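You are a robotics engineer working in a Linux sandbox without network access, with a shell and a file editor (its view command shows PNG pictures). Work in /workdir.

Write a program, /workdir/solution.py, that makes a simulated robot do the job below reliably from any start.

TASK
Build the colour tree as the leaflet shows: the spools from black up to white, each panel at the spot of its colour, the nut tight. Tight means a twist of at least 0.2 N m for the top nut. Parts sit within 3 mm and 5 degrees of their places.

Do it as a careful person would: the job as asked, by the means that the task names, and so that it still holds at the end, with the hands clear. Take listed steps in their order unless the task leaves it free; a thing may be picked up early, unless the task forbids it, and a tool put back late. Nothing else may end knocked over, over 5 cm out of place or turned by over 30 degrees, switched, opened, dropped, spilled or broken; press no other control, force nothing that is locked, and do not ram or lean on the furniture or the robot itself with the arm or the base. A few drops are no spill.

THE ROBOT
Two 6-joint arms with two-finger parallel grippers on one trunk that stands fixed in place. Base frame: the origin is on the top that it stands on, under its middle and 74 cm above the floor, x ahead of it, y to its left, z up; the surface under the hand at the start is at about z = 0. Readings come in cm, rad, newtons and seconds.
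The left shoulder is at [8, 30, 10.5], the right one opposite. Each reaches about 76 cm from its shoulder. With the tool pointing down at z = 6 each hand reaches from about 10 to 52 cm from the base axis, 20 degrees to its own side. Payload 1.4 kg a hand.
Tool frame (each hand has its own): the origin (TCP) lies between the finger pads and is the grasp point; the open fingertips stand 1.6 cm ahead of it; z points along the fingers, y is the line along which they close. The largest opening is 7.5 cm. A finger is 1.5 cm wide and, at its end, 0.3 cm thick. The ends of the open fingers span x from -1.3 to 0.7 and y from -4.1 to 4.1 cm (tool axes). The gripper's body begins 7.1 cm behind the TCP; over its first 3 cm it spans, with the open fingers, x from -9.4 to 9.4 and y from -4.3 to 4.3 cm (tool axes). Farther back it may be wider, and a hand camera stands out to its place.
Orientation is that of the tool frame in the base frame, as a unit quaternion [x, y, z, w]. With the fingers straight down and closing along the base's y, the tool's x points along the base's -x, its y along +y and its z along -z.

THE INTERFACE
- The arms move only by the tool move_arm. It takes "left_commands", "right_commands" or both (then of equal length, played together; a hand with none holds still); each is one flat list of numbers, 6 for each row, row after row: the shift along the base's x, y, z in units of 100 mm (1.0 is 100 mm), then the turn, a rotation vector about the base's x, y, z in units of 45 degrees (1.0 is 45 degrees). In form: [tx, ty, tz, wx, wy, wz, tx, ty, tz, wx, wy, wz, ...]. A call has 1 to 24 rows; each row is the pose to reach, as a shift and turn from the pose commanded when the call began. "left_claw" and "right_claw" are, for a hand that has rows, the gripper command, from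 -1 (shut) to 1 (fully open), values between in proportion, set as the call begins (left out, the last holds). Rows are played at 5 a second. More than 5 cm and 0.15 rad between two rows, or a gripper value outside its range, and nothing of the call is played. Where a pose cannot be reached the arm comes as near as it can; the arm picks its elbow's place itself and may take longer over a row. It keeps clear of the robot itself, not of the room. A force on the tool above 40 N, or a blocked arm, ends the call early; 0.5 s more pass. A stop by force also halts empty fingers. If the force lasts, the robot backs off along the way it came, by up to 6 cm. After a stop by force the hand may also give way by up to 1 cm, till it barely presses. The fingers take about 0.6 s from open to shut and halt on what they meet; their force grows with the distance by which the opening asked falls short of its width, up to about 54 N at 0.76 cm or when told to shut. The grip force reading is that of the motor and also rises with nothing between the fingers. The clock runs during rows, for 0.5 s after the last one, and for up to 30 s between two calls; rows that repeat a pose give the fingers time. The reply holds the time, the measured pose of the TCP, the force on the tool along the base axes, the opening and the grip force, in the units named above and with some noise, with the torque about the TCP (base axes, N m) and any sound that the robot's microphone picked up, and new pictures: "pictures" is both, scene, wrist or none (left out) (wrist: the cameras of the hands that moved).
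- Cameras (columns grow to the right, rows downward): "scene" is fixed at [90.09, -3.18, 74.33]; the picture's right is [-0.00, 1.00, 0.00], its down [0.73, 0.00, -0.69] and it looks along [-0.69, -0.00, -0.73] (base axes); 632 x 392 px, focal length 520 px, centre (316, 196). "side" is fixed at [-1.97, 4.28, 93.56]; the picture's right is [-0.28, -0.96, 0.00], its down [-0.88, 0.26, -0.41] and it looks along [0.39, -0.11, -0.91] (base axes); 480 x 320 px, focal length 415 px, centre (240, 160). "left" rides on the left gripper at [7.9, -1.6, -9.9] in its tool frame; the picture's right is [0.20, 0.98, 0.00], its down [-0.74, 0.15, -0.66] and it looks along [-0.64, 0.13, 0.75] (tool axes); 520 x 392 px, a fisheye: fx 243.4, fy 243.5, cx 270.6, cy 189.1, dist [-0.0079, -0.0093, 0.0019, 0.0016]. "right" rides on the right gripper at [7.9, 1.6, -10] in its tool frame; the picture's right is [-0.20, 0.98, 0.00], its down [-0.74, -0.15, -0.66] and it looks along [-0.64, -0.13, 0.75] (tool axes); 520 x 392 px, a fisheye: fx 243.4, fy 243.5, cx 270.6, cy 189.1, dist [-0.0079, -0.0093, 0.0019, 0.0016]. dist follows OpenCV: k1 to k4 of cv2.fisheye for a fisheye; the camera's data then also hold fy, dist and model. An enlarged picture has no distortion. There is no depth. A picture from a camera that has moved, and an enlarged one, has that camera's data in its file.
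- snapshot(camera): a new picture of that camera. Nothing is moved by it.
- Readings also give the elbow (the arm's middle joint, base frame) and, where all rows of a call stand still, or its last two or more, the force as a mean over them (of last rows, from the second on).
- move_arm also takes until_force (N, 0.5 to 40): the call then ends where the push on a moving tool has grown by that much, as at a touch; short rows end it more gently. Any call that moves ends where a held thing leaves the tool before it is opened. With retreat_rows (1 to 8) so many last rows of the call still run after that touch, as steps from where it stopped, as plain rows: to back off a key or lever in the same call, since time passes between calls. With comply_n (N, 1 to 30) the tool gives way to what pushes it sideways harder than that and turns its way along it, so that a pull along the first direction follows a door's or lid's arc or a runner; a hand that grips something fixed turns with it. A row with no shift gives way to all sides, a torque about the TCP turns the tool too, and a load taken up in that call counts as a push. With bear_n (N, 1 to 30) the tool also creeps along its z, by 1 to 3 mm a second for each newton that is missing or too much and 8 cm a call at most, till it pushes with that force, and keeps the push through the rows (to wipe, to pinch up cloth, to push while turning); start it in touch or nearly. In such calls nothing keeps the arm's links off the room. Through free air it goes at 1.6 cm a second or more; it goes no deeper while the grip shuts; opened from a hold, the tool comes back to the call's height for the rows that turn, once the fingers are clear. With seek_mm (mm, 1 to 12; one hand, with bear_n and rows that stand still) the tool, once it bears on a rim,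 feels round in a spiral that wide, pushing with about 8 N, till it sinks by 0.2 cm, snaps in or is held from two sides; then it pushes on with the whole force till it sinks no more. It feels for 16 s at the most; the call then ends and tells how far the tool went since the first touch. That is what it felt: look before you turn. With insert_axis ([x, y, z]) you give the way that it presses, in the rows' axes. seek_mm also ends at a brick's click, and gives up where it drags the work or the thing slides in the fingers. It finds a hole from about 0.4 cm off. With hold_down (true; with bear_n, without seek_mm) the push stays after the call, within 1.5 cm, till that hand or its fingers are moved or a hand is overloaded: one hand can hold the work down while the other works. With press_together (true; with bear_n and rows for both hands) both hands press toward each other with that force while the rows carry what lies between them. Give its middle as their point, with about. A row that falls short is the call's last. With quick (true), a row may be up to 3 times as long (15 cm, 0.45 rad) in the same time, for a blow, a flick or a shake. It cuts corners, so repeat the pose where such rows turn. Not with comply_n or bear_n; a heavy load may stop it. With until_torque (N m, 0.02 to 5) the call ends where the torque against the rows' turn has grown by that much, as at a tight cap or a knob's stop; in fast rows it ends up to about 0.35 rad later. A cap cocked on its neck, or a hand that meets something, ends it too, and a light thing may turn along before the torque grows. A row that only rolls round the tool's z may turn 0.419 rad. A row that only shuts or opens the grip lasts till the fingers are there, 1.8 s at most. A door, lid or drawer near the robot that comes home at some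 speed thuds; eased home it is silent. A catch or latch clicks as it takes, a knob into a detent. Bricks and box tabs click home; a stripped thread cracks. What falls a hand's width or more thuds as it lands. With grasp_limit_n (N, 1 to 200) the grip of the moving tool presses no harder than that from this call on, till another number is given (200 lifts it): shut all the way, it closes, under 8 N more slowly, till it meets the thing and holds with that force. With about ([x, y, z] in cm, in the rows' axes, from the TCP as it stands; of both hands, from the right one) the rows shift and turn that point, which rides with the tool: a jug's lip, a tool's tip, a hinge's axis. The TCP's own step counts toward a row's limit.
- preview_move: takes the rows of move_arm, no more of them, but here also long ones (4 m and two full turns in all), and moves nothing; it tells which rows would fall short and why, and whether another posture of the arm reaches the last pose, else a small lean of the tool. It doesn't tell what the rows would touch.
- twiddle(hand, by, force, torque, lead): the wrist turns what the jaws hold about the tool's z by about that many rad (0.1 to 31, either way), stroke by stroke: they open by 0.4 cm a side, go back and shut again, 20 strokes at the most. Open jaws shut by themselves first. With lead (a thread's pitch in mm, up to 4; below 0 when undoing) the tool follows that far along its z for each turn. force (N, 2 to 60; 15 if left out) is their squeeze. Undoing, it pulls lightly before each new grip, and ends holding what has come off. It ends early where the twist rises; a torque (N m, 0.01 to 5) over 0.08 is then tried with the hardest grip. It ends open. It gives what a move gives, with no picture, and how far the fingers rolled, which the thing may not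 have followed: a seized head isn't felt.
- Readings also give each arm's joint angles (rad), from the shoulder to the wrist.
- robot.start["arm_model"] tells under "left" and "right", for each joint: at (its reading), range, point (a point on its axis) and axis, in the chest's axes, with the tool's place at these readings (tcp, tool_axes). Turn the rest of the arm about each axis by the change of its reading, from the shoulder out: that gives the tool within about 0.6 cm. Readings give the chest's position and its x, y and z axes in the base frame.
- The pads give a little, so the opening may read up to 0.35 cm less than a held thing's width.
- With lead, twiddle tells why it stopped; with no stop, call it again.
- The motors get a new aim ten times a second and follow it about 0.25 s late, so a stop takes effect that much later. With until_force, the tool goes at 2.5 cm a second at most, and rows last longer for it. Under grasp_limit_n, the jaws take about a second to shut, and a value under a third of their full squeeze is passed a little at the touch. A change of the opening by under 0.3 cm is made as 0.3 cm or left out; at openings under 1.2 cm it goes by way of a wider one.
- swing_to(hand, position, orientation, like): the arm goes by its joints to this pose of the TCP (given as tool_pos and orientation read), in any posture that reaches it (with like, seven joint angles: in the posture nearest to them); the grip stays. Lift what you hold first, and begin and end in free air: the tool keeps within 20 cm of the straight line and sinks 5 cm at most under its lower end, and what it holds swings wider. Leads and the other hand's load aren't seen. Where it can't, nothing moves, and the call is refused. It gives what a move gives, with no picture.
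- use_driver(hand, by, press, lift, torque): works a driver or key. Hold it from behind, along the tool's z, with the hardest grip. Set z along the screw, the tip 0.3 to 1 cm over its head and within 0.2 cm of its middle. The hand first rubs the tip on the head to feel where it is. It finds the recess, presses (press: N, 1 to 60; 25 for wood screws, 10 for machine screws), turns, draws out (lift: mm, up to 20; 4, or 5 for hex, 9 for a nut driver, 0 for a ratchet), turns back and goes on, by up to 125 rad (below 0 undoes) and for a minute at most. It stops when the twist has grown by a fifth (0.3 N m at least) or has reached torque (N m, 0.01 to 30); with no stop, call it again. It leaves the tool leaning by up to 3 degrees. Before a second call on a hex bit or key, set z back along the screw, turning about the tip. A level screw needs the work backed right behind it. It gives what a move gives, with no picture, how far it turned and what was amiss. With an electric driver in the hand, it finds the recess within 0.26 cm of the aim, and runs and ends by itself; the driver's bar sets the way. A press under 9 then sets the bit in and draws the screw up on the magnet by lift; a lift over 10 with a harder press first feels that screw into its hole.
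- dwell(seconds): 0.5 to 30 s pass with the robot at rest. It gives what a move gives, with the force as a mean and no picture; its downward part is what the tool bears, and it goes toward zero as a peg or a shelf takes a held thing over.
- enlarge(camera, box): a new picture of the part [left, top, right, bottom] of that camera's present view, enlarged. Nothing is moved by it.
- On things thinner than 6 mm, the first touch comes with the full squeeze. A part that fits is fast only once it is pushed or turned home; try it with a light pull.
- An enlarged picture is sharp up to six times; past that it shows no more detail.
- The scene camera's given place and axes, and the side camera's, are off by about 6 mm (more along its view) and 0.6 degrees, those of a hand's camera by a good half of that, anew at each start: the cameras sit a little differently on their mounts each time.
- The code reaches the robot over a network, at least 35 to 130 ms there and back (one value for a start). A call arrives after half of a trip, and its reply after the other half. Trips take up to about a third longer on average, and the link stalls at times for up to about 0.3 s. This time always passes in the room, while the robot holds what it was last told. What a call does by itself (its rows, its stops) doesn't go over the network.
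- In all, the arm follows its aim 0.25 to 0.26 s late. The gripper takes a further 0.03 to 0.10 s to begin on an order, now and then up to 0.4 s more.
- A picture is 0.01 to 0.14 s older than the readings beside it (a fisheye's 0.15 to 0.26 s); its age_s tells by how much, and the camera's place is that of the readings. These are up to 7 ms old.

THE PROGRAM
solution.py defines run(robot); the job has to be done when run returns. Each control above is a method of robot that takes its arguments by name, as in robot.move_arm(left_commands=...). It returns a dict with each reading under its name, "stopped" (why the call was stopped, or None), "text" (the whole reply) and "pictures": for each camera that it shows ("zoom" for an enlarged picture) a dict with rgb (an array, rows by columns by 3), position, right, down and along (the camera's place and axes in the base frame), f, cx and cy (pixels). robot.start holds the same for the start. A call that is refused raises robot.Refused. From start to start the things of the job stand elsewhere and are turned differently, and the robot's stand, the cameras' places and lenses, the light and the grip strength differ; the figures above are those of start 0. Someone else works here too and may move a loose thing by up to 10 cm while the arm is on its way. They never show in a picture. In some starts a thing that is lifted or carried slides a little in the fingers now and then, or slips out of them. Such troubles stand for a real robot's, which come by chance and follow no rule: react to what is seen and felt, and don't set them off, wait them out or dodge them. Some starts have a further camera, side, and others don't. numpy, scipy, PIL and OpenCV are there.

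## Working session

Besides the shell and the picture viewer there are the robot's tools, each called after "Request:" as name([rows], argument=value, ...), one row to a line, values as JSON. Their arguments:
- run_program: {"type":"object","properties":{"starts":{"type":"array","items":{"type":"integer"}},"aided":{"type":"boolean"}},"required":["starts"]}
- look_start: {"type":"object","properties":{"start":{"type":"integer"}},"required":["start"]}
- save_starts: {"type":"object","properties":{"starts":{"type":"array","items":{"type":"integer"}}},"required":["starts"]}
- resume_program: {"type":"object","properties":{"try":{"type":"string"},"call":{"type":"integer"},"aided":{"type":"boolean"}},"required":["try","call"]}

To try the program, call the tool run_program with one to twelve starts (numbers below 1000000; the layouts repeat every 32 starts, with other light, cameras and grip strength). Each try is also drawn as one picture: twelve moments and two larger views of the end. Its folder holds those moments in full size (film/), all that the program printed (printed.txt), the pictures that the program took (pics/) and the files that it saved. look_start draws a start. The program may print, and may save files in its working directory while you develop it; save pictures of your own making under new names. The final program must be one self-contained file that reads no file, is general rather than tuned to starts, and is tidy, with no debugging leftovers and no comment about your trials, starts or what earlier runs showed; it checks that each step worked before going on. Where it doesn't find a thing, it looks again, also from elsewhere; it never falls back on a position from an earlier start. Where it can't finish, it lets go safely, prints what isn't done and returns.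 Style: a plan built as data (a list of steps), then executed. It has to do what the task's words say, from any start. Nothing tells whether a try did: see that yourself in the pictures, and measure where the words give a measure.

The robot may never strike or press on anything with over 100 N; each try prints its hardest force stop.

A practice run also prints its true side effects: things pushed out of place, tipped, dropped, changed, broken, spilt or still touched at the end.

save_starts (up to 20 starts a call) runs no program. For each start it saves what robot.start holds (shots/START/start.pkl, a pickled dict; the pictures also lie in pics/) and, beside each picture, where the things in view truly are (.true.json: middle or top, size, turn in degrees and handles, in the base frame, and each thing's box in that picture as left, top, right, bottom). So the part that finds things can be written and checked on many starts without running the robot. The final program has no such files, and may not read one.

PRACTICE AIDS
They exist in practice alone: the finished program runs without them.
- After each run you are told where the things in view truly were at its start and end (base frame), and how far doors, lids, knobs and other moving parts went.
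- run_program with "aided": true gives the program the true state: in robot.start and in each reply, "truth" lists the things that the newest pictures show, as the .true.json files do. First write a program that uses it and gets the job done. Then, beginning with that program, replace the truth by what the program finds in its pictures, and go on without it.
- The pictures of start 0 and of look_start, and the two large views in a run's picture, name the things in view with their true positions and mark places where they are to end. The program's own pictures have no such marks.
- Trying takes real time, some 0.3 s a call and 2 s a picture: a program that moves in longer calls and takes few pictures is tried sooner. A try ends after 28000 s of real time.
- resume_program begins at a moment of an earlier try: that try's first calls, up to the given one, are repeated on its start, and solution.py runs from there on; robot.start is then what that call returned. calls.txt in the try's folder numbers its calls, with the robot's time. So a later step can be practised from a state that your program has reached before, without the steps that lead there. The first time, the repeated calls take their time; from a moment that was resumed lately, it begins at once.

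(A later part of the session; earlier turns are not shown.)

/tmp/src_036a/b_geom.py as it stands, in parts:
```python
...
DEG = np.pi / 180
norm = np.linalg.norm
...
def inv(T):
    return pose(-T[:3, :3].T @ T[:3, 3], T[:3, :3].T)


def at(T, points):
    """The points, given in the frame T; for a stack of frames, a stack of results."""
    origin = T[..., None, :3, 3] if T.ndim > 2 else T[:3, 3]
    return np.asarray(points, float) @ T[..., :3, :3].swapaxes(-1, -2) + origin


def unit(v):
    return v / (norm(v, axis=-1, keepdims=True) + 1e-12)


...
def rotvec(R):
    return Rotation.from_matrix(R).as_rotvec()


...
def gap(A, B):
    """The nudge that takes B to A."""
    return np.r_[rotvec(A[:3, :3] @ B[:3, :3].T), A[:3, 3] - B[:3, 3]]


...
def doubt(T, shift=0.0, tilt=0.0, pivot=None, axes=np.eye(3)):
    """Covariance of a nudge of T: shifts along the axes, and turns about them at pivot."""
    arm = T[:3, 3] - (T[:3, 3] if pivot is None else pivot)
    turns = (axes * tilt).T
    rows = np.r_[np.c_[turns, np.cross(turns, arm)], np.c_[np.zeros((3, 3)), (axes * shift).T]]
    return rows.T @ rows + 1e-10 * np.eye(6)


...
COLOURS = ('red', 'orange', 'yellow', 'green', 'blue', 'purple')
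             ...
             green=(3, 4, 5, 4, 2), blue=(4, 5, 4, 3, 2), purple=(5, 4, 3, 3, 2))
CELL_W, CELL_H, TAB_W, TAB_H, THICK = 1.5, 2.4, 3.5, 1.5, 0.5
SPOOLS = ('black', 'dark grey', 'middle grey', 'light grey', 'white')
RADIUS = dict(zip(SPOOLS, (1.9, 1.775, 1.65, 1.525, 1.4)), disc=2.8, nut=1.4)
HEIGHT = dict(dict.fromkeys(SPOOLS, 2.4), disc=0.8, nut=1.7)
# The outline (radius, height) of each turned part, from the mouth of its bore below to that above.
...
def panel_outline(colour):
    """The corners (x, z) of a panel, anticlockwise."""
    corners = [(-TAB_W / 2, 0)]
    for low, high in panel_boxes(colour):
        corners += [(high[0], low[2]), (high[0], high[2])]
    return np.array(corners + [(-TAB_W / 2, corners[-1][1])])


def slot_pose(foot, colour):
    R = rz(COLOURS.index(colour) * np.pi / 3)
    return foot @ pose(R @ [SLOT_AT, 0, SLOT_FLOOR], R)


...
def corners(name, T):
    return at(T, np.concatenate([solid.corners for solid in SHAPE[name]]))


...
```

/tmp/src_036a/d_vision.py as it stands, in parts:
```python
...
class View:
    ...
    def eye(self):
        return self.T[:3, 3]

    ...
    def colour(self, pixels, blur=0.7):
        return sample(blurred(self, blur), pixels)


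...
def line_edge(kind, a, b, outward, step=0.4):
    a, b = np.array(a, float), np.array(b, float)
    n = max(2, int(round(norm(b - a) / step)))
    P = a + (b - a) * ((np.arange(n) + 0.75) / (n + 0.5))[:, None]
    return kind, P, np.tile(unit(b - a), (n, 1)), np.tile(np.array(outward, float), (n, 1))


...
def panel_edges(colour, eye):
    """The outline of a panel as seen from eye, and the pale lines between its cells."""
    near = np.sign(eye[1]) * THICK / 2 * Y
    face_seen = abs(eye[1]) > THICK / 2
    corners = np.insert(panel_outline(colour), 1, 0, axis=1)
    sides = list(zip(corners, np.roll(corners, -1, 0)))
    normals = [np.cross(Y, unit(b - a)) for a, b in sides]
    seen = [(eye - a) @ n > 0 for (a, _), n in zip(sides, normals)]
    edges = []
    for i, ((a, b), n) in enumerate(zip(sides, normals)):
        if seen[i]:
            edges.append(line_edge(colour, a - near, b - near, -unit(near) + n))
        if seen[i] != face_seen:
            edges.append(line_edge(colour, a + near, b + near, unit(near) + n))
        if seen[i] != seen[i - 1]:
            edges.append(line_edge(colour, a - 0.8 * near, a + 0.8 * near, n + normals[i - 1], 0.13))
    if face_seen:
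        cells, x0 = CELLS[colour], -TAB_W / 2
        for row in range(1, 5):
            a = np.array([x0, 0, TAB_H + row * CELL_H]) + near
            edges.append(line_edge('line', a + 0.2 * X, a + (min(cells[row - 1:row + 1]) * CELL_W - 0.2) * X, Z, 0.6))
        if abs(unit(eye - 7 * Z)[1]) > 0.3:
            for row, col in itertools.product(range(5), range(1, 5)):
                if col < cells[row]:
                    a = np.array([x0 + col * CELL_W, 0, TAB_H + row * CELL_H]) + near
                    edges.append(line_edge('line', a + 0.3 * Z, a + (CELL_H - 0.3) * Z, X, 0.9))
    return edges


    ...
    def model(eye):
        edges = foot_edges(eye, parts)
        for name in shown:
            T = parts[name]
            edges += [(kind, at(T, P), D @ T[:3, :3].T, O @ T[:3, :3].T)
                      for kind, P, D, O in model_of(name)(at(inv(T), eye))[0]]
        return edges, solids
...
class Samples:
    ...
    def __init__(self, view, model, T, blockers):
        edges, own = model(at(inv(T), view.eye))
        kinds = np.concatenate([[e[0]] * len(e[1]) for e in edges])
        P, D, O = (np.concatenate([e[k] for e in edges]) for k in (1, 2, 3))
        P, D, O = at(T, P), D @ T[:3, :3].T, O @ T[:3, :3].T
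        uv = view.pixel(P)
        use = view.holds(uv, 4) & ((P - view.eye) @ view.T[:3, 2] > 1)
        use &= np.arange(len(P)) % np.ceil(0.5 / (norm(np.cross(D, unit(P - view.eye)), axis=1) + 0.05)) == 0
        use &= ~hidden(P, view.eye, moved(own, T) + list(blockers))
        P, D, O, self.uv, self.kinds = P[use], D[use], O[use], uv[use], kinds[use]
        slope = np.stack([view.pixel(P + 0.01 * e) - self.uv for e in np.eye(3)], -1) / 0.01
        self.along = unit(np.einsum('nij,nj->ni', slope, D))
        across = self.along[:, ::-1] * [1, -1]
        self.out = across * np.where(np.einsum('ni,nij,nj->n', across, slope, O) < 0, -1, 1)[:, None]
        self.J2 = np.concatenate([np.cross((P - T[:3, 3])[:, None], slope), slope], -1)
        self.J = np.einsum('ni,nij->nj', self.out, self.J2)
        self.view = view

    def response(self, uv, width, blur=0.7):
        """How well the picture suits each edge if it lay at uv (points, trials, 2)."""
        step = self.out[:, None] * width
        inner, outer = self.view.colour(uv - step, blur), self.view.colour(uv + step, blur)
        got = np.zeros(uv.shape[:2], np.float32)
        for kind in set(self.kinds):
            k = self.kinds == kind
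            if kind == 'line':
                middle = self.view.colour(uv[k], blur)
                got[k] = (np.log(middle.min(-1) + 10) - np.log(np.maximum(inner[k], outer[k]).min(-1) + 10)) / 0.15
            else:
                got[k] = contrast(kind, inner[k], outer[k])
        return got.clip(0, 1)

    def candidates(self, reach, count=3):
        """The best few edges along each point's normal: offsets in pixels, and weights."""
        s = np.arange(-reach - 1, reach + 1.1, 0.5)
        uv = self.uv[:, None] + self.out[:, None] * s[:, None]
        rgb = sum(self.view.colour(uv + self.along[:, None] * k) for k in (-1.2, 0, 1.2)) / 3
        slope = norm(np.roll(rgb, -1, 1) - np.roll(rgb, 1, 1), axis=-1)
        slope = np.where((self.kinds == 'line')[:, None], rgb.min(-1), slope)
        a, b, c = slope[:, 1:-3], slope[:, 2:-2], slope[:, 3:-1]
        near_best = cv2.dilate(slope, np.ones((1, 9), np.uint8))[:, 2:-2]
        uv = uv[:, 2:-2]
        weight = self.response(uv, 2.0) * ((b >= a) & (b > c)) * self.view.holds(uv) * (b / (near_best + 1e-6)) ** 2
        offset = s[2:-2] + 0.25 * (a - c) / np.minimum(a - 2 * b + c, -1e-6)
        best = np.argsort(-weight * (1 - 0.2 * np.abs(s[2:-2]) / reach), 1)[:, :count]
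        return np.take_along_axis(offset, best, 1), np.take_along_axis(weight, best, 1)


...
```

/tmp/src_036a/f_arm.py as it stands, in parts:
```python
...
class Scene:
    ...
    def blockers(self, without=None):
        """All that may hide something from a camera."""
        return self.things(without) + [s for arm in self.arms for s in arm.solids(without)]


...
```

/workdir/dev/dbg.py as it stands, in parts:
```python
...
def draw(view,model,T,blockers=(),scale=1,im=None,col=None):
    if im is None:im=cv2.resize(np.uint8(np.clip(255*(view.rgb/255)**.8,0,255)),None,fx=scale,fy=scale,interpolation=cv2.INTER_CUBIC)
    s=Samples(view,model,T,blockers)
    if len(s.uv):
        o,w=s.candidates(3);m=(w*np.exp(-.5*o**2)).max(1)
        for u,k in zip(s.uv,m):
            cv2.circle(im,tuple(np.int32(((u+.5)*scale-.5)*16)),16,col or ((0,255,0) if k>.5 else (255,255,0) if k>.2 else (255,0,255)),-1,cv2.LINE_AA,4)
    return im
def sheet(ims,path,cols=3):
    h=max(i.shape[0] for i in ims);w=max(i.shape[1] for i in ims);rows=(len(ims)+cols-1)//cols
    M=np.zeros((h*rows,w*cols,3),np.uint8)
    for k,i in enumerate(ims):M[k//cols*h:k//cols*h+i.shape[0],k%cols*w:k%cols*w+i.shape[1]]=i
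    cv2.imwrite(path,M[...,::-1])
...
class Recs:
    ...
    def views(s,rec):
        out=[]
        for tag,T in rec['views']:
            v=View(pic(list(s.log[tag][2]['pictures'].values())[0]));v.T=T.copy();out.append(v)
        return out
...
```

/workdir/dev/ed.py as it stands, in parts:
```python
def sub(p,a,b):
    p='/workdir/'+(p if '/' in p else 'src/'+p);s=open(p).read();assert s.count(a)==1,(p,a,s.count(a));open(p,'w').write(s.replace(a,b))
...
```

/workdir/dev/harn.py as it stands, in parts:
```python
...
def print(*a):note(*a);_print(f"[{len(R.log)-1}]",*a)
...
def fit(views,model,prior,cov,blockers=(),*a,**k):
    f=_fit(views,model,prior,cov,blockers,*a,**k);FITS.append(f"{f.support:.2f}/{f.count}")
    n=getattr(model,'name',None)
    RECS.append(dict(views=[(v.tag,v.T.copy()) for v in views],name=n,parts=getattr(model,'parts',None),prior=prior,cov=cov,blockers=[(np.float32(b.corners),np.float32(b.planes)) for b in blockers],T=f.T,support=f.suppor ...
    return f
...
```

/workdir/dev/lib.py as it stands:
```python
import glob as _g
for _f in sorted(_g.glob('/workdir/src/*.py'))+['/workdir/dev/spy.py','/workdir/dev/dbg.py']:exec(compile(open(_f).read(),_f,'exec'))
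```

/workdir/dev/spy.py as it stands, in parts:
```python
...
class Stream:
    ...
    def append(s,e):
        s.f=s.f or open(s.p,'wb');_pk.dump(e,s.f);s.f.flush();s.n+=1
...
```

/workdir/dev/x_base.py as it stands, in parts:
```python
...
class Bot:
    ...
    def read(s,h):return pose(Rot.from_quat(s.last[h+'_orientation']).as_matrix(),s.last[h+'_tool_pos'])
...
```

View /tmp/a.png

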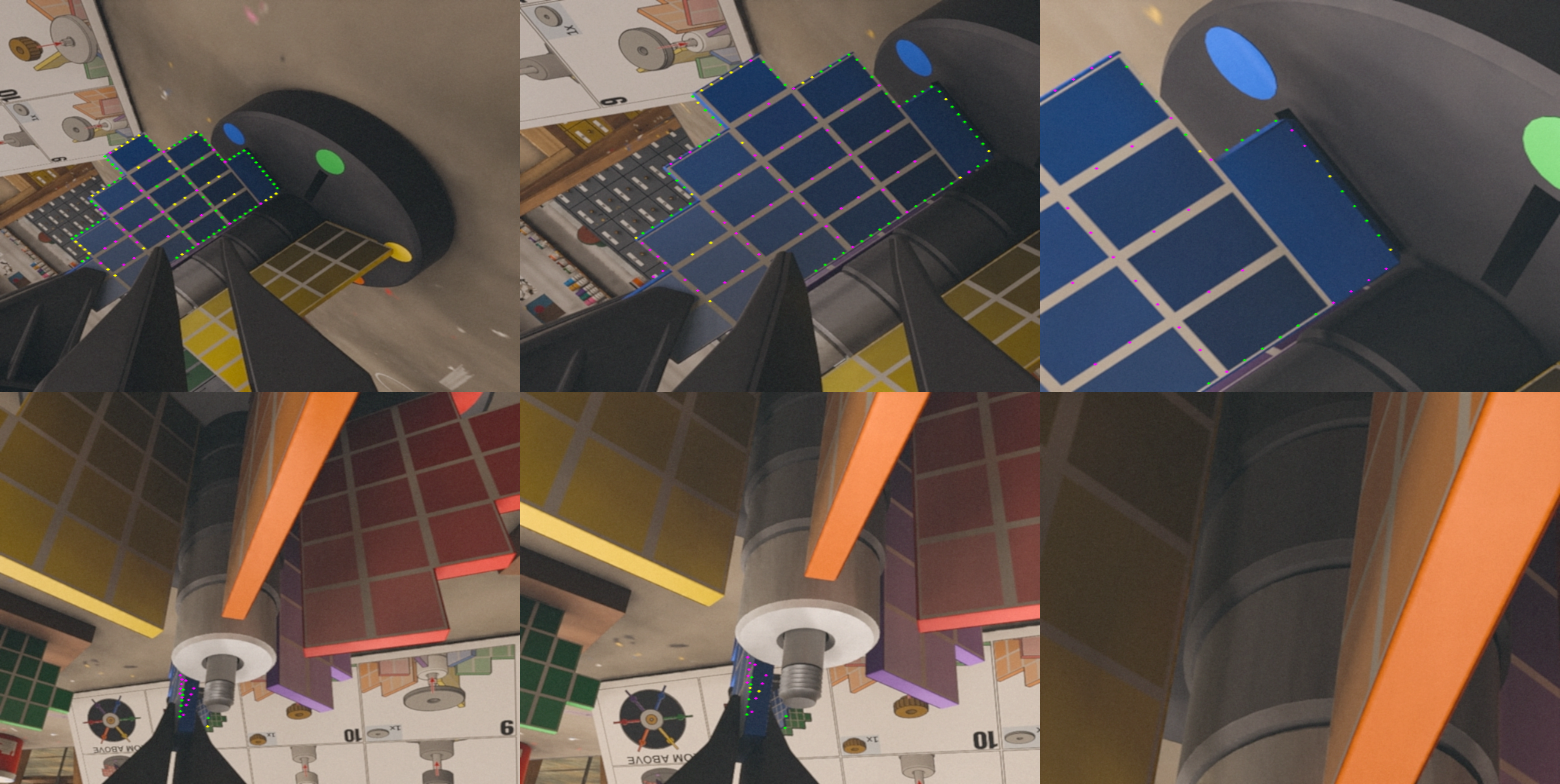

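```bash
cd /workdir; export OMP_NUM_THREADS=1 OPENBLAS_NUM_THREADS=1; cat > dev/m40.py <<'E'
# each camera alone, wide prior, against the truth: error of a held panel in the slot's axes
exec(open('/workdir/dev/lib.py').read())
R=Recs(sys.argv[1]);a,b=int(sys.argv[2]),int(sys.argv[3]);foot=None
for rec in R.r:
    if rec['name']=='foot':foot=rec['prior'];ft=rec['truth']
    if a<=rec['call']<=b and rec['name'] in COLOURS and rec['truth'] and len(rec['views'])>2:
        n=rec['name'];cam=R.log[rec['views'][0][0]][1]['camera'];t=rec['truth'];S=slot_pose(foot,n)[:3,:3]
        off=np.r_[np.array(ft['centre'])[:2]-foot[:2,3],0]
        err=lambda T:(at(T,(2,0,6.75))+off-t['centre'])@S
        V=R.views(rec);f=fit(V,R.model(rec),rec['prior'],doubt(rec['prior'],1.0,2*DEG),R.blockers(rec))
        sd=lambda c:np.sqrt(np.diag(S.T@c[3:,3:]@S))
        print(rec['call'],cam[:2],n[:3],'eye',((V[0].eye-rec['T'][:3,3])@S).round(),'prior',err(rec['prior']),sd(rec['cov'])[1].round(2),'got',err(rec['T']),round(rec['support'],2),'wide',err(f.T),sd(f.cov)[1].round(2),round(f.support,2),f.count)
E
python3 dev/m40.py 036_start41 890 940;python3 dev/m40.py 036_start41 1380 1402; python3 dev/m40.py 036_start41 1870 1900;  python3 dev/m40.py 036_start41 815 860
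```

```text
903 ri blu eye [  3. -24.  10.] prior [0.08 0.13 0.02] 0.3 got [0.07 0.54 0.03] 0.57 wide [0.07 0.58 0.03] 0.03 0.57 475
903 le blu eye [-12.  -2.  18.] prior [0.07 0.53 0.04] 0.05 got [0.08 0.56 0.02] 0.31 wide [ 0.25 -0.03  0.02] 0.03 0.64 187
903 si blu eye [-19. -18. 101.] prior [0.07 0.53 0.04] 0.05 got [0.08 0.53 0.04] 0.27 wide [0.07 0.53 0.04] 1.0 0.0 0
903 le blu eye [-13.  -1.  18.] prior [0.08 0.13 0.02] 0.3 got [ 0.29 -0.03  0.  ] 0.64 wide [ 0.26 -0.03  0.02] 0.03 0.65 187
903 si blu eye [-19. -18. 101.] prior [ 0.28 -0.02  0.  ] 0.04 got [ 0.28 -0.02  0.  ] 0.0 wide [ 0.28 -0.02  0.  ] 1.0 0.0 0
903 ri blu eye [  3. -23.  10.] prior [ 0.28 -0.02  0.  ] 0.04 got [0.07 0.01 0.16] 0.49 wide [0.07 0.58 0.03] 0.03 0.57 475
915 ri blu eye [  4. -24.  11.] prior [0.06 0.01 0.17] 0.3 got [0.09 0.36 0.05] 0.55 wide [ 0.04  0.7  -0.04] 0.03 0.58 446
915 le blu eye [-12.  -2.  18.] prior [0.09 0.35 0.05] 0.05 got [0.09 0.36 0.05] 0.14 wide [-0.36 -0.1   0.45] 0.17 0.5 57
925 ri blu eye [  4. -24.  11.] prior [0.02 0.21 0.13] 0.3 got [0.01 0.45 0.06] 0.56 wide [-0.04  0.75 -0.01] 0.03 0.57 449
925 le blu eye [-12.  -2.  18.] prior [0.01 0.45 0.06] 0.04 got [0.01 0.48 0.05] 0.43 wide [-0.17 -0.07  0.25] 0.23 0.59 36
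935 ri blu eye [  4. -24.  11.] prior [0.09 0.65 0.02] 0.3 got [0.04 0.6  0.  ] 0.55 wide [0.05 0.5  0.04] 0.03 0.56 453
935 le blu eye [-12.  -2.  18.] prior [0.04 0.6  0.  ] 0.04 got [0.06 0.5  0.02] 0.37 wide [-0.34 -0.07  0.43] 0.11 0.53 81
1386 ri blu eye [ -0. -26.  13.] prior [0.09 0.26 0.08] 0.3 got [ 0.13  0.65 -0.02] 0.57 wide [ 0.14  0.79 -0.05] 0.03 0.57 477
1386 le blu eye [-13.  -2.  15.] prior [ 0.13  0.63 -0.02] 0.05 got [ 0.13  0.63 -0.02] 0.05 wide [0.22 0.4  0.07] 0.3 0.5 21
1398 ri blu eye [ -0. -25.  13.] prior [0.1  0.64 0.04] 0.3 got [ 0.06  0.77 -0.07] 0.57 wide [ 0.06  0.82 -0.08] 0.03 0.57 472
1398 le blu eye [-13.  -2.  15.] prior [ 0.06  0.76 -0.07] 0.04 got [ 0.06  0.76 -0.07] 0.0 wide [ 0.06  0.76 -0.07] 1.0 0.0 0
1880 ri blu eye [  4. -20.  12.] prior [ 0.13 -0.17  0.19] 0.27 got [ 0.06 -0.04  0.13] 0.7 wide [ 0.07 -0.04  0.13] 0.03 0.7 456
1880 le blu eye [-10.  -2.  18.] prior [ 0.06 -0.04  0.13] 0.04 got [ 0.05 -0.08  0.16] 0.63 wide [ 0.18 -0.06  0.03] 0.03 0.65 153
1880 si blu eye [-19. -18. 101.] prior [ 0.06 -0.07  0.16] 0.03 got [ 0.05 -0.07  0.16] 0.74 wide [ 0.03 -0.03  0.18] 0.17 0.82 102
1895 ri blu eye [  6. -20.  13.] prior [0.03 0.04 0.18] 0.27 got [0.   0.05 0.08] 0.61 wide [-0.05  0.27 -0.  ] 0.03 0.61 476
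1895 si blu eye [-17. -18. 102.] prior [0.   0.05 0.08] 0.04 got [-0.   -0.01  0.09] 0.85 wide [ 0.01 -0.02  0.09] 0.17 0.87 78
1895 le blu eye [-10.  -2.  18.] prior [0.   0.01 0.1 ] 0.03 got [-0.01 -0.03  0.09] 0.77 wide [ 0.15 -0.02 -0.05] 0.14 0.78 36
821 ri pur eye [ -5. -31.  18.] prior [-0.   -0.03  0.19] 0.3 got [0.03 0.12 0.03] 0.63 wide [0.03 0.13 0.03] 0.04 0.63 444
821 le pur eye [-12.  -2.  18.] prior [0.03 0.12 0.03] 0.05 got [0.02 0.07 0.04] 0.27 wide [-0.02  0.55  0.07] 0.24 0.55 33
832 ri pur eye [ -5. -31.  18.] prior [-0.06  0.09  0.02] 0.3 got [0.04 0.16 0.08] 0.62 wide [0.12 0.32 0.01] 0.05 0.63 423
832 le pur eye [-12.  -2.  18.] prior [0.04 0.16 0.08] 0.06 got [0.03 0.09 0.11] 0.45 wide [0.44 0.69 0.86] 0.19 0.48 51
848 ri pur eye [ -4. -31.  18.] prior [0.09 0.04 0.15] 0.3 got [ 0.18  0.25 -0.01] 0.61 wide [ 0.19  0.32 -0.02] 0.05 0.61 439
848 le pur eye [-12.  -2.  18.] prior [ 0.18  0.24 -0.  ] 0.06 got [0.16 0.14 0.02] 0.24 wide [0.08 0.02 0.08] 0.21 0.54 30
857 ri pur eye [ -5. -31.  18.] prior [0.09 0.28 0.04] 0.3 got [0.09 0.31 0.06] 0.62 wide [0.1  0.36 0.04] 0.05 0.61 431
857 le pur eye [-12.  -2.  18.] prior [0.09 0.31 0.06] 0.06 got [0.08 0.22 0.07] 0.26 wide [0.05 0.62 0.05] 0.22 0.63 33
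```

```bash
cd /workdir; export OMP_NUM_THREADS=1 OPENBLAS_NUM_THREADS=1; cat > dev/m41.py <<'E'
exec(open('/workdir/dev/lib.py').read())
R=Recs(sys.argv[1]);a=int(sys.argv[2]);ims=[]
recs=[r for r in R.r if r['call']==a and R.log[r['views'][0][0]][1]['camera']==sys.argv[3]]
F=recs[0];rec=recs[1];V=R.views(rec);M=R.model(rec);B=R.blockers(rec);n=rec['name']
S=slot_pose(F['prior'],n)[:3,:3];err=lambda T:(at(T,(2,0,6.75))-rec['truth']['centre'])@S
for k,v in enumerate(V):
    f=fit([v],M,rec['T'],doubt(rec['T'],1.0,2*DEG),B);print(k,v.f,v.size,err(f.T),round(f.support,2),f.count,(rotvec(S.T@f.T[:3,:3])/DEG).round(1))
    g=fit([R.views(F)[k]],R.model(F),F['T'],doubt(F['T'],1.0,2*DEG),R.blockers(F));print('   foot',gap(g.T,F['T'])[3:]@S,(gap(g.T,F['T'])[:3]@S/DEG).round(1),round(g.support,2),g.count)
ims=[draw(V[2],M,rec['T'],B,2),draw(R.views(F)[1],R.model(F),F['T'],R.blockers(F),2)]
sheet(ims,'/tmp/a.png',2)
E
python3 dev/m41.py 036_start41 935 right
```

```text
0 [243.4 243.5] [520 392] [0.05 0.47 0.05] 0.77 134 [-0.4  0.4 -0.2]
   foot [ 0.03  0.01 -0.02] [-0.3 -0.  -0.2] 0.81 209
1 [443.1 443.1] [520 520] [ 0.02  0.71 -0.03] 0.58 132 [-1.1  0.9  1.5]
   foot [ 0.01 -0.02 -0.02] [-0.3 -0.1 -0.1] 0.78 210
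2 [761.5 761.5] [520 520] [ 0.05  0.64 -0.05] 0.45 134 [0.1 0.3 1.1]
   foot [ 0.01 -0.08  0.  ] [-0.5 -0.   0.5] 0.72 79
3 [1524.2 1524.2] [520 520] [0.11 0.51 0.06] 0.46 50 [-1.5  0.7  0.1]
   foot [ 0.01 -0.   -0.01] [ 0.  -0.2 -0. ] 0.81 68
```

View /tmp/a.png

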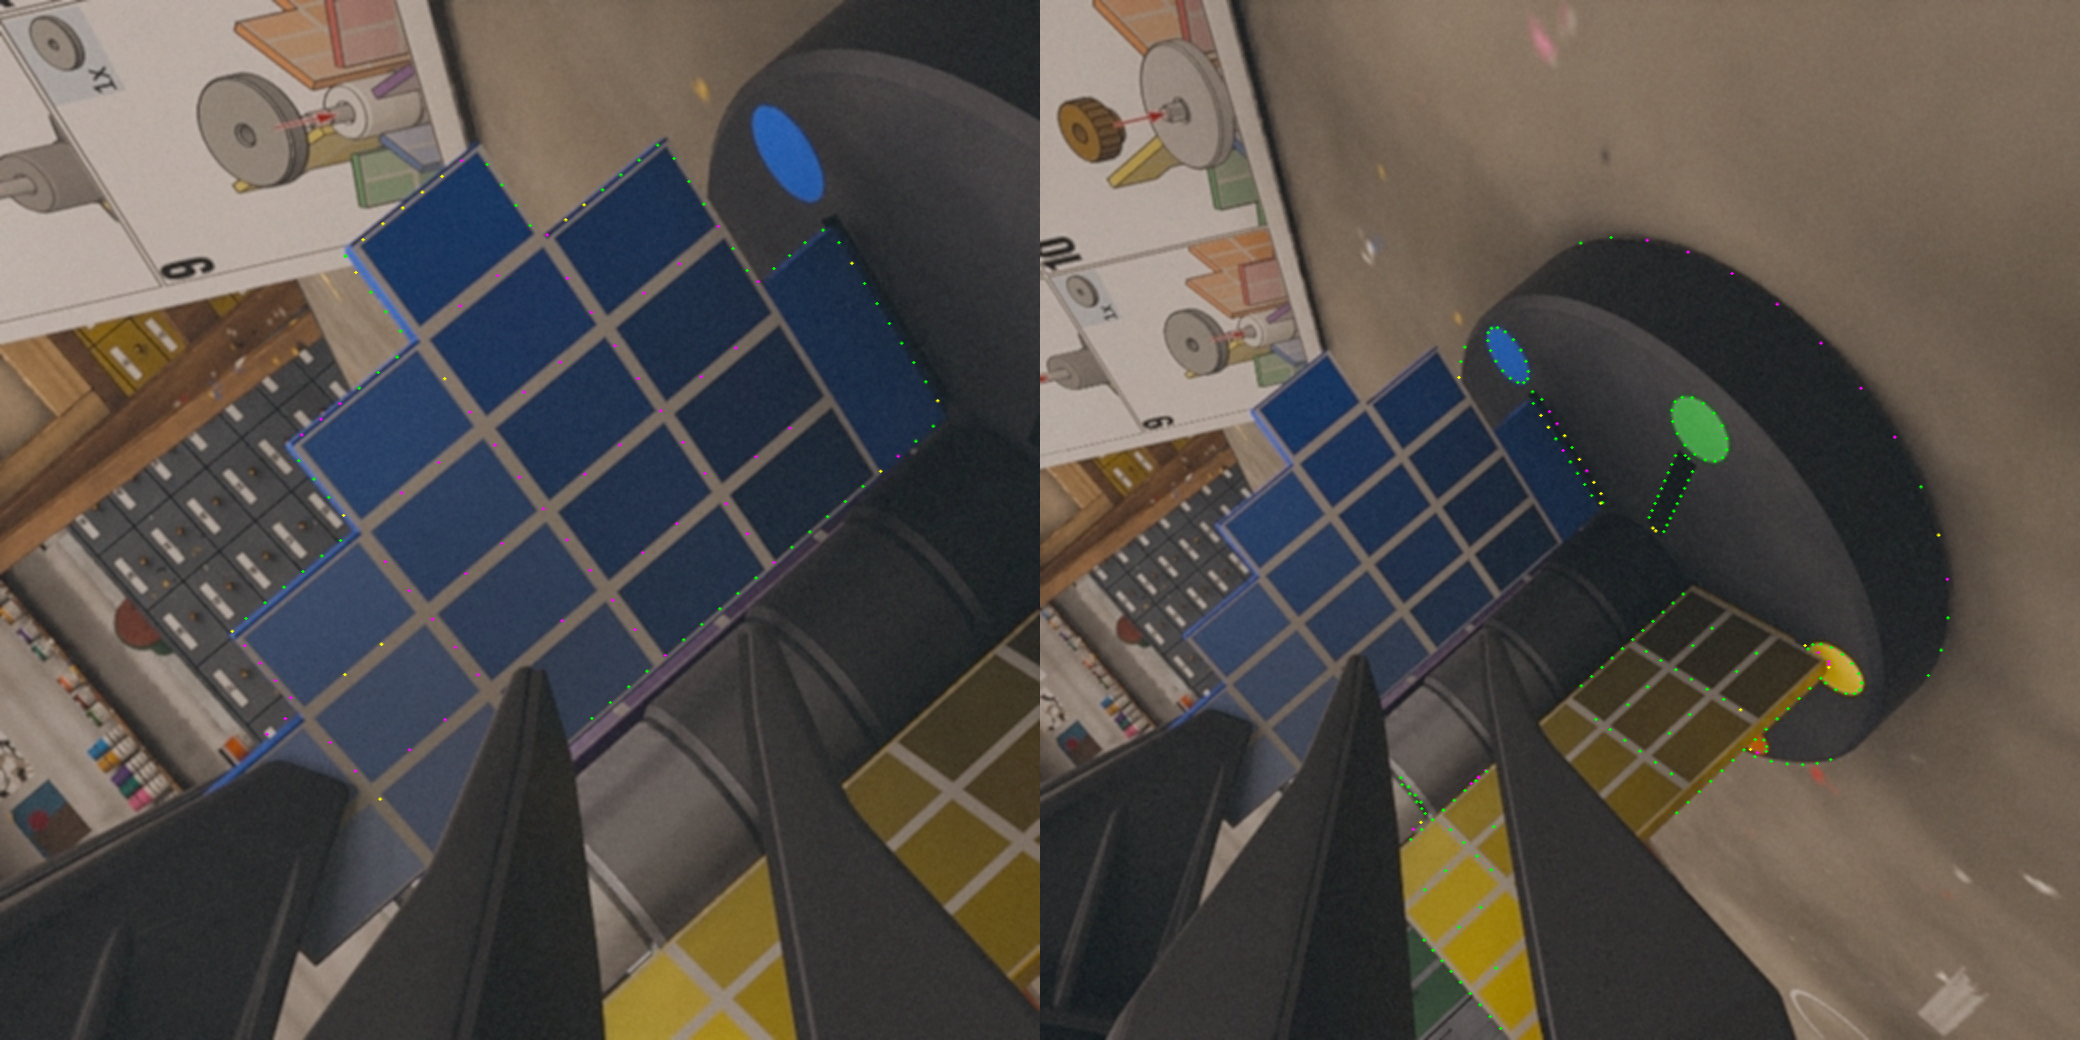

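```bash
cd /workdir; export OMP_NUM_THREADS=1 OPENBLAS_NUM_THREADS=1; cat > dev/m42.py <<'E'
# observer's depth error for held panels over runs: foot registered anew, then the panel with a wide prior
exec(open('/workdir/dev/lib.py').read())
exec(sys.argv[1])
E={};t0=time.time()
for run in sys.argv[2:]:
    R=Recs(run);F=None;done=collections.Counter()
    for rec in R.r:
        if rec['name']=='foot' and rec['truth']:F=rec;Fs=dict(globals().get('Fs',{}),**{str(rec['views'][0][0]):rec})
        if rec['name'] in COLOURS and rec['truth'] and len(rec['views'])>3 and str(rec['views'][0][0]) in Fs:
            F=Fs[str(rec['views'][0][0])];n=rec['name'];t=rec['truth'];foot=F['prior'];S=slot_pose(foot,n)[:3,:3]
            V=R.views(rec);eye=(V[0].eye-rec['T'][:3,3])@S
            kind='obs' if abs(eye[1])>8 else 'hold'
            if done[n,kind]>=1 or not 1.6<(inv(slot_pose(foot,n))@rec['T'])[2,3]<2.3:continue
            done[n,kind]+=1
            FV=R.views(F);g=fit(FV,R.model(F),F['T'],doubt(F['T'],.3,1*DEG),R.blockers(F),1)
            for v in FV:v.T=foot@inv(g.T)@v.T
            f=fit(FV,R.model(rec),rec['T'],doubt(rec['T'],.5,2*DEG),R.blockers(rec),1)
            e=(at(f.T,(2,0,6.75))+np.r_[np.array(F['truth']['centre'])[:2]-foot[:2,3],0]-t['centre'])@S
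            if f.count>100:E.setdefault(kind,[]).append([e[0],e[1]*(-np.sign(eye[1]) if kind=='obs' else 1),e[2],f.support,g.support,COLOURS.index(n)])
    del R
for k,v in E.items():
    v=np.array(v);print(sys.argv[1],k,len(v),'mean',v[:,:5].mean(0),'sd',v[:,:3].std(0),'max',np.abs(v[:,:3]).max(0),'by colour',np.array([v[v[:,5]==c,1].mean() for c in range(6) if (v[:,5]==c).any()]))
print(round(time.time()-t0))
E
RUNS="036_start41 035_start66 035_start70 035_start76 035_start77"
python3 dev/m42.py "pass" $RUNS
python3 - <<'E'
exec(open('dev/ed.py').read())
sub('b_geom.py',"CELL_W, CELL_H, TAB_W, TAB_H, THICK = 1.5, 2.4, 3.5, 1.5, 0.5\n","CELL_W, CELL_H, TAB_W, TAB_H, THICK = 1.5, 2.4, 3.5, 1.5, 0.5\n# Each cell of a panel has a pale border this wide.\nBORDER = 0.1\n")
sub('b_geom.py',"    return np.array(corners + [(-TAB_W / 2, corners[-1][1])])","    return np.array(corners + [(-TAB_W / 2, corners[-1][1]), (-TAB_W / 2, TAB_H)])")
sub('d_vision.py',"""            edges.append(line_edge(colour, a + near, b + near, unit(near) + n))
""","""            inset = near - n * BORDER * (face_seen and min(a[2], b[2]) > 0)
            edges.append(line_edge(colour, a + inset, b + inset, unit(near) + n))
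""")
sub('d_vision.py',"""        self.out = across * np.where(np.einsum('ni,nij,nj->n', across, slope, O) < 0, -1, 1)[:, None]
""","""        scale = np.einsum('ni,nij,nj->n', across, slope, O)
        self.out = across * np.where(scale < 0, -1, 1)[:, None]
        self.half_line = (across * (scale * BORDER * (self.kinds == 'line'))[:, None])[:, None]
""")
sub('d_vision.py',"        step = self.out[:, None] * width\n","        step = self.out[:, None] * width + self.half_line\n")
sub('d_vision.py',"""        rgb = sum(self.view.colour(uv + self.along[:, None] * k) for k in (-1.2, 0, 1.2)) / 3
        slope = norm(np.roll(rgb, -1, 1) - np.roll(rgb, 1, 1), axis=-1)
        slope = np.where((self.kinds == 'line')[:, None], rgb.min(-1), slope)
""","""        rgb, across = (sum(self.view.colour(middle + self.along[:, None] * k) for k in (-1.2, 0, 1.2)) / 3
                       for middle in (uv + self.half_line, uv - self.half_line))
        slope = norm(np.roll(rgb, -1, 1) - np.roll(rgb, 1, 1), axis=-1)
        slope = np.where((self.kinds == 'line')[:, None], np.minimum(rgb, across).min(-1), slope)
""")
E
python3 dev/m42.py "BORDER=0.1" $RUNS & python3 dev/m42.py "BORDER=0.08" $RUNS; wait
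```

```text
pass obs 30 mean [0.01 0.2  0.01 0.66 0.72] sd [0.11 0.19 0.12] max [0.34 0.79 0.53] by colour [0.17 0.09 0.09 0.2  0.36 0.26]
pass hold 16 mean [-0.07  0.    0.05  0.72  0.69] sd [0.11 0.04 0.15] max [0.33 0.08 0.43] by colour [ 0.01 -0.01 -0.   -0.    0.02  0.03]
47
BORDER=0.08 obs 30 mean [0.02 0.06 0.07 0.77 0.72] sd [0.08 0.1  0.07] max [0.28 0.22 0.21] by colour [0.02 0.05 0.04 0.07 0.14 0.02]
BORDER=0.08 hold 16 mean [-0.06  0.01  0.05  0.73  0.72] sd [0.1  0.04 0.15] max [0.3  0.07 0.43] by colour [ 0.01  0.01 -0.   -0.02  0.03  0.04]
47
BORDER=0.1 obs 30 mean [0.02 0.01 0.09 0.76 0.72] sd [0.08 0.11 0.06] max [0.27 0.25 0.24] by colour [-0.03  0.02  0.    0.03  0.09 -0.01]
BORDER=0.1 hold 16 mean [-0.07  0.    0.07  0.72  0.72] sd [0.1  0.04 0.09] max [0.33 0.07 0.27] by colour [-0.    0.01 -0.   -0.02  0.03  0.04]
47
```

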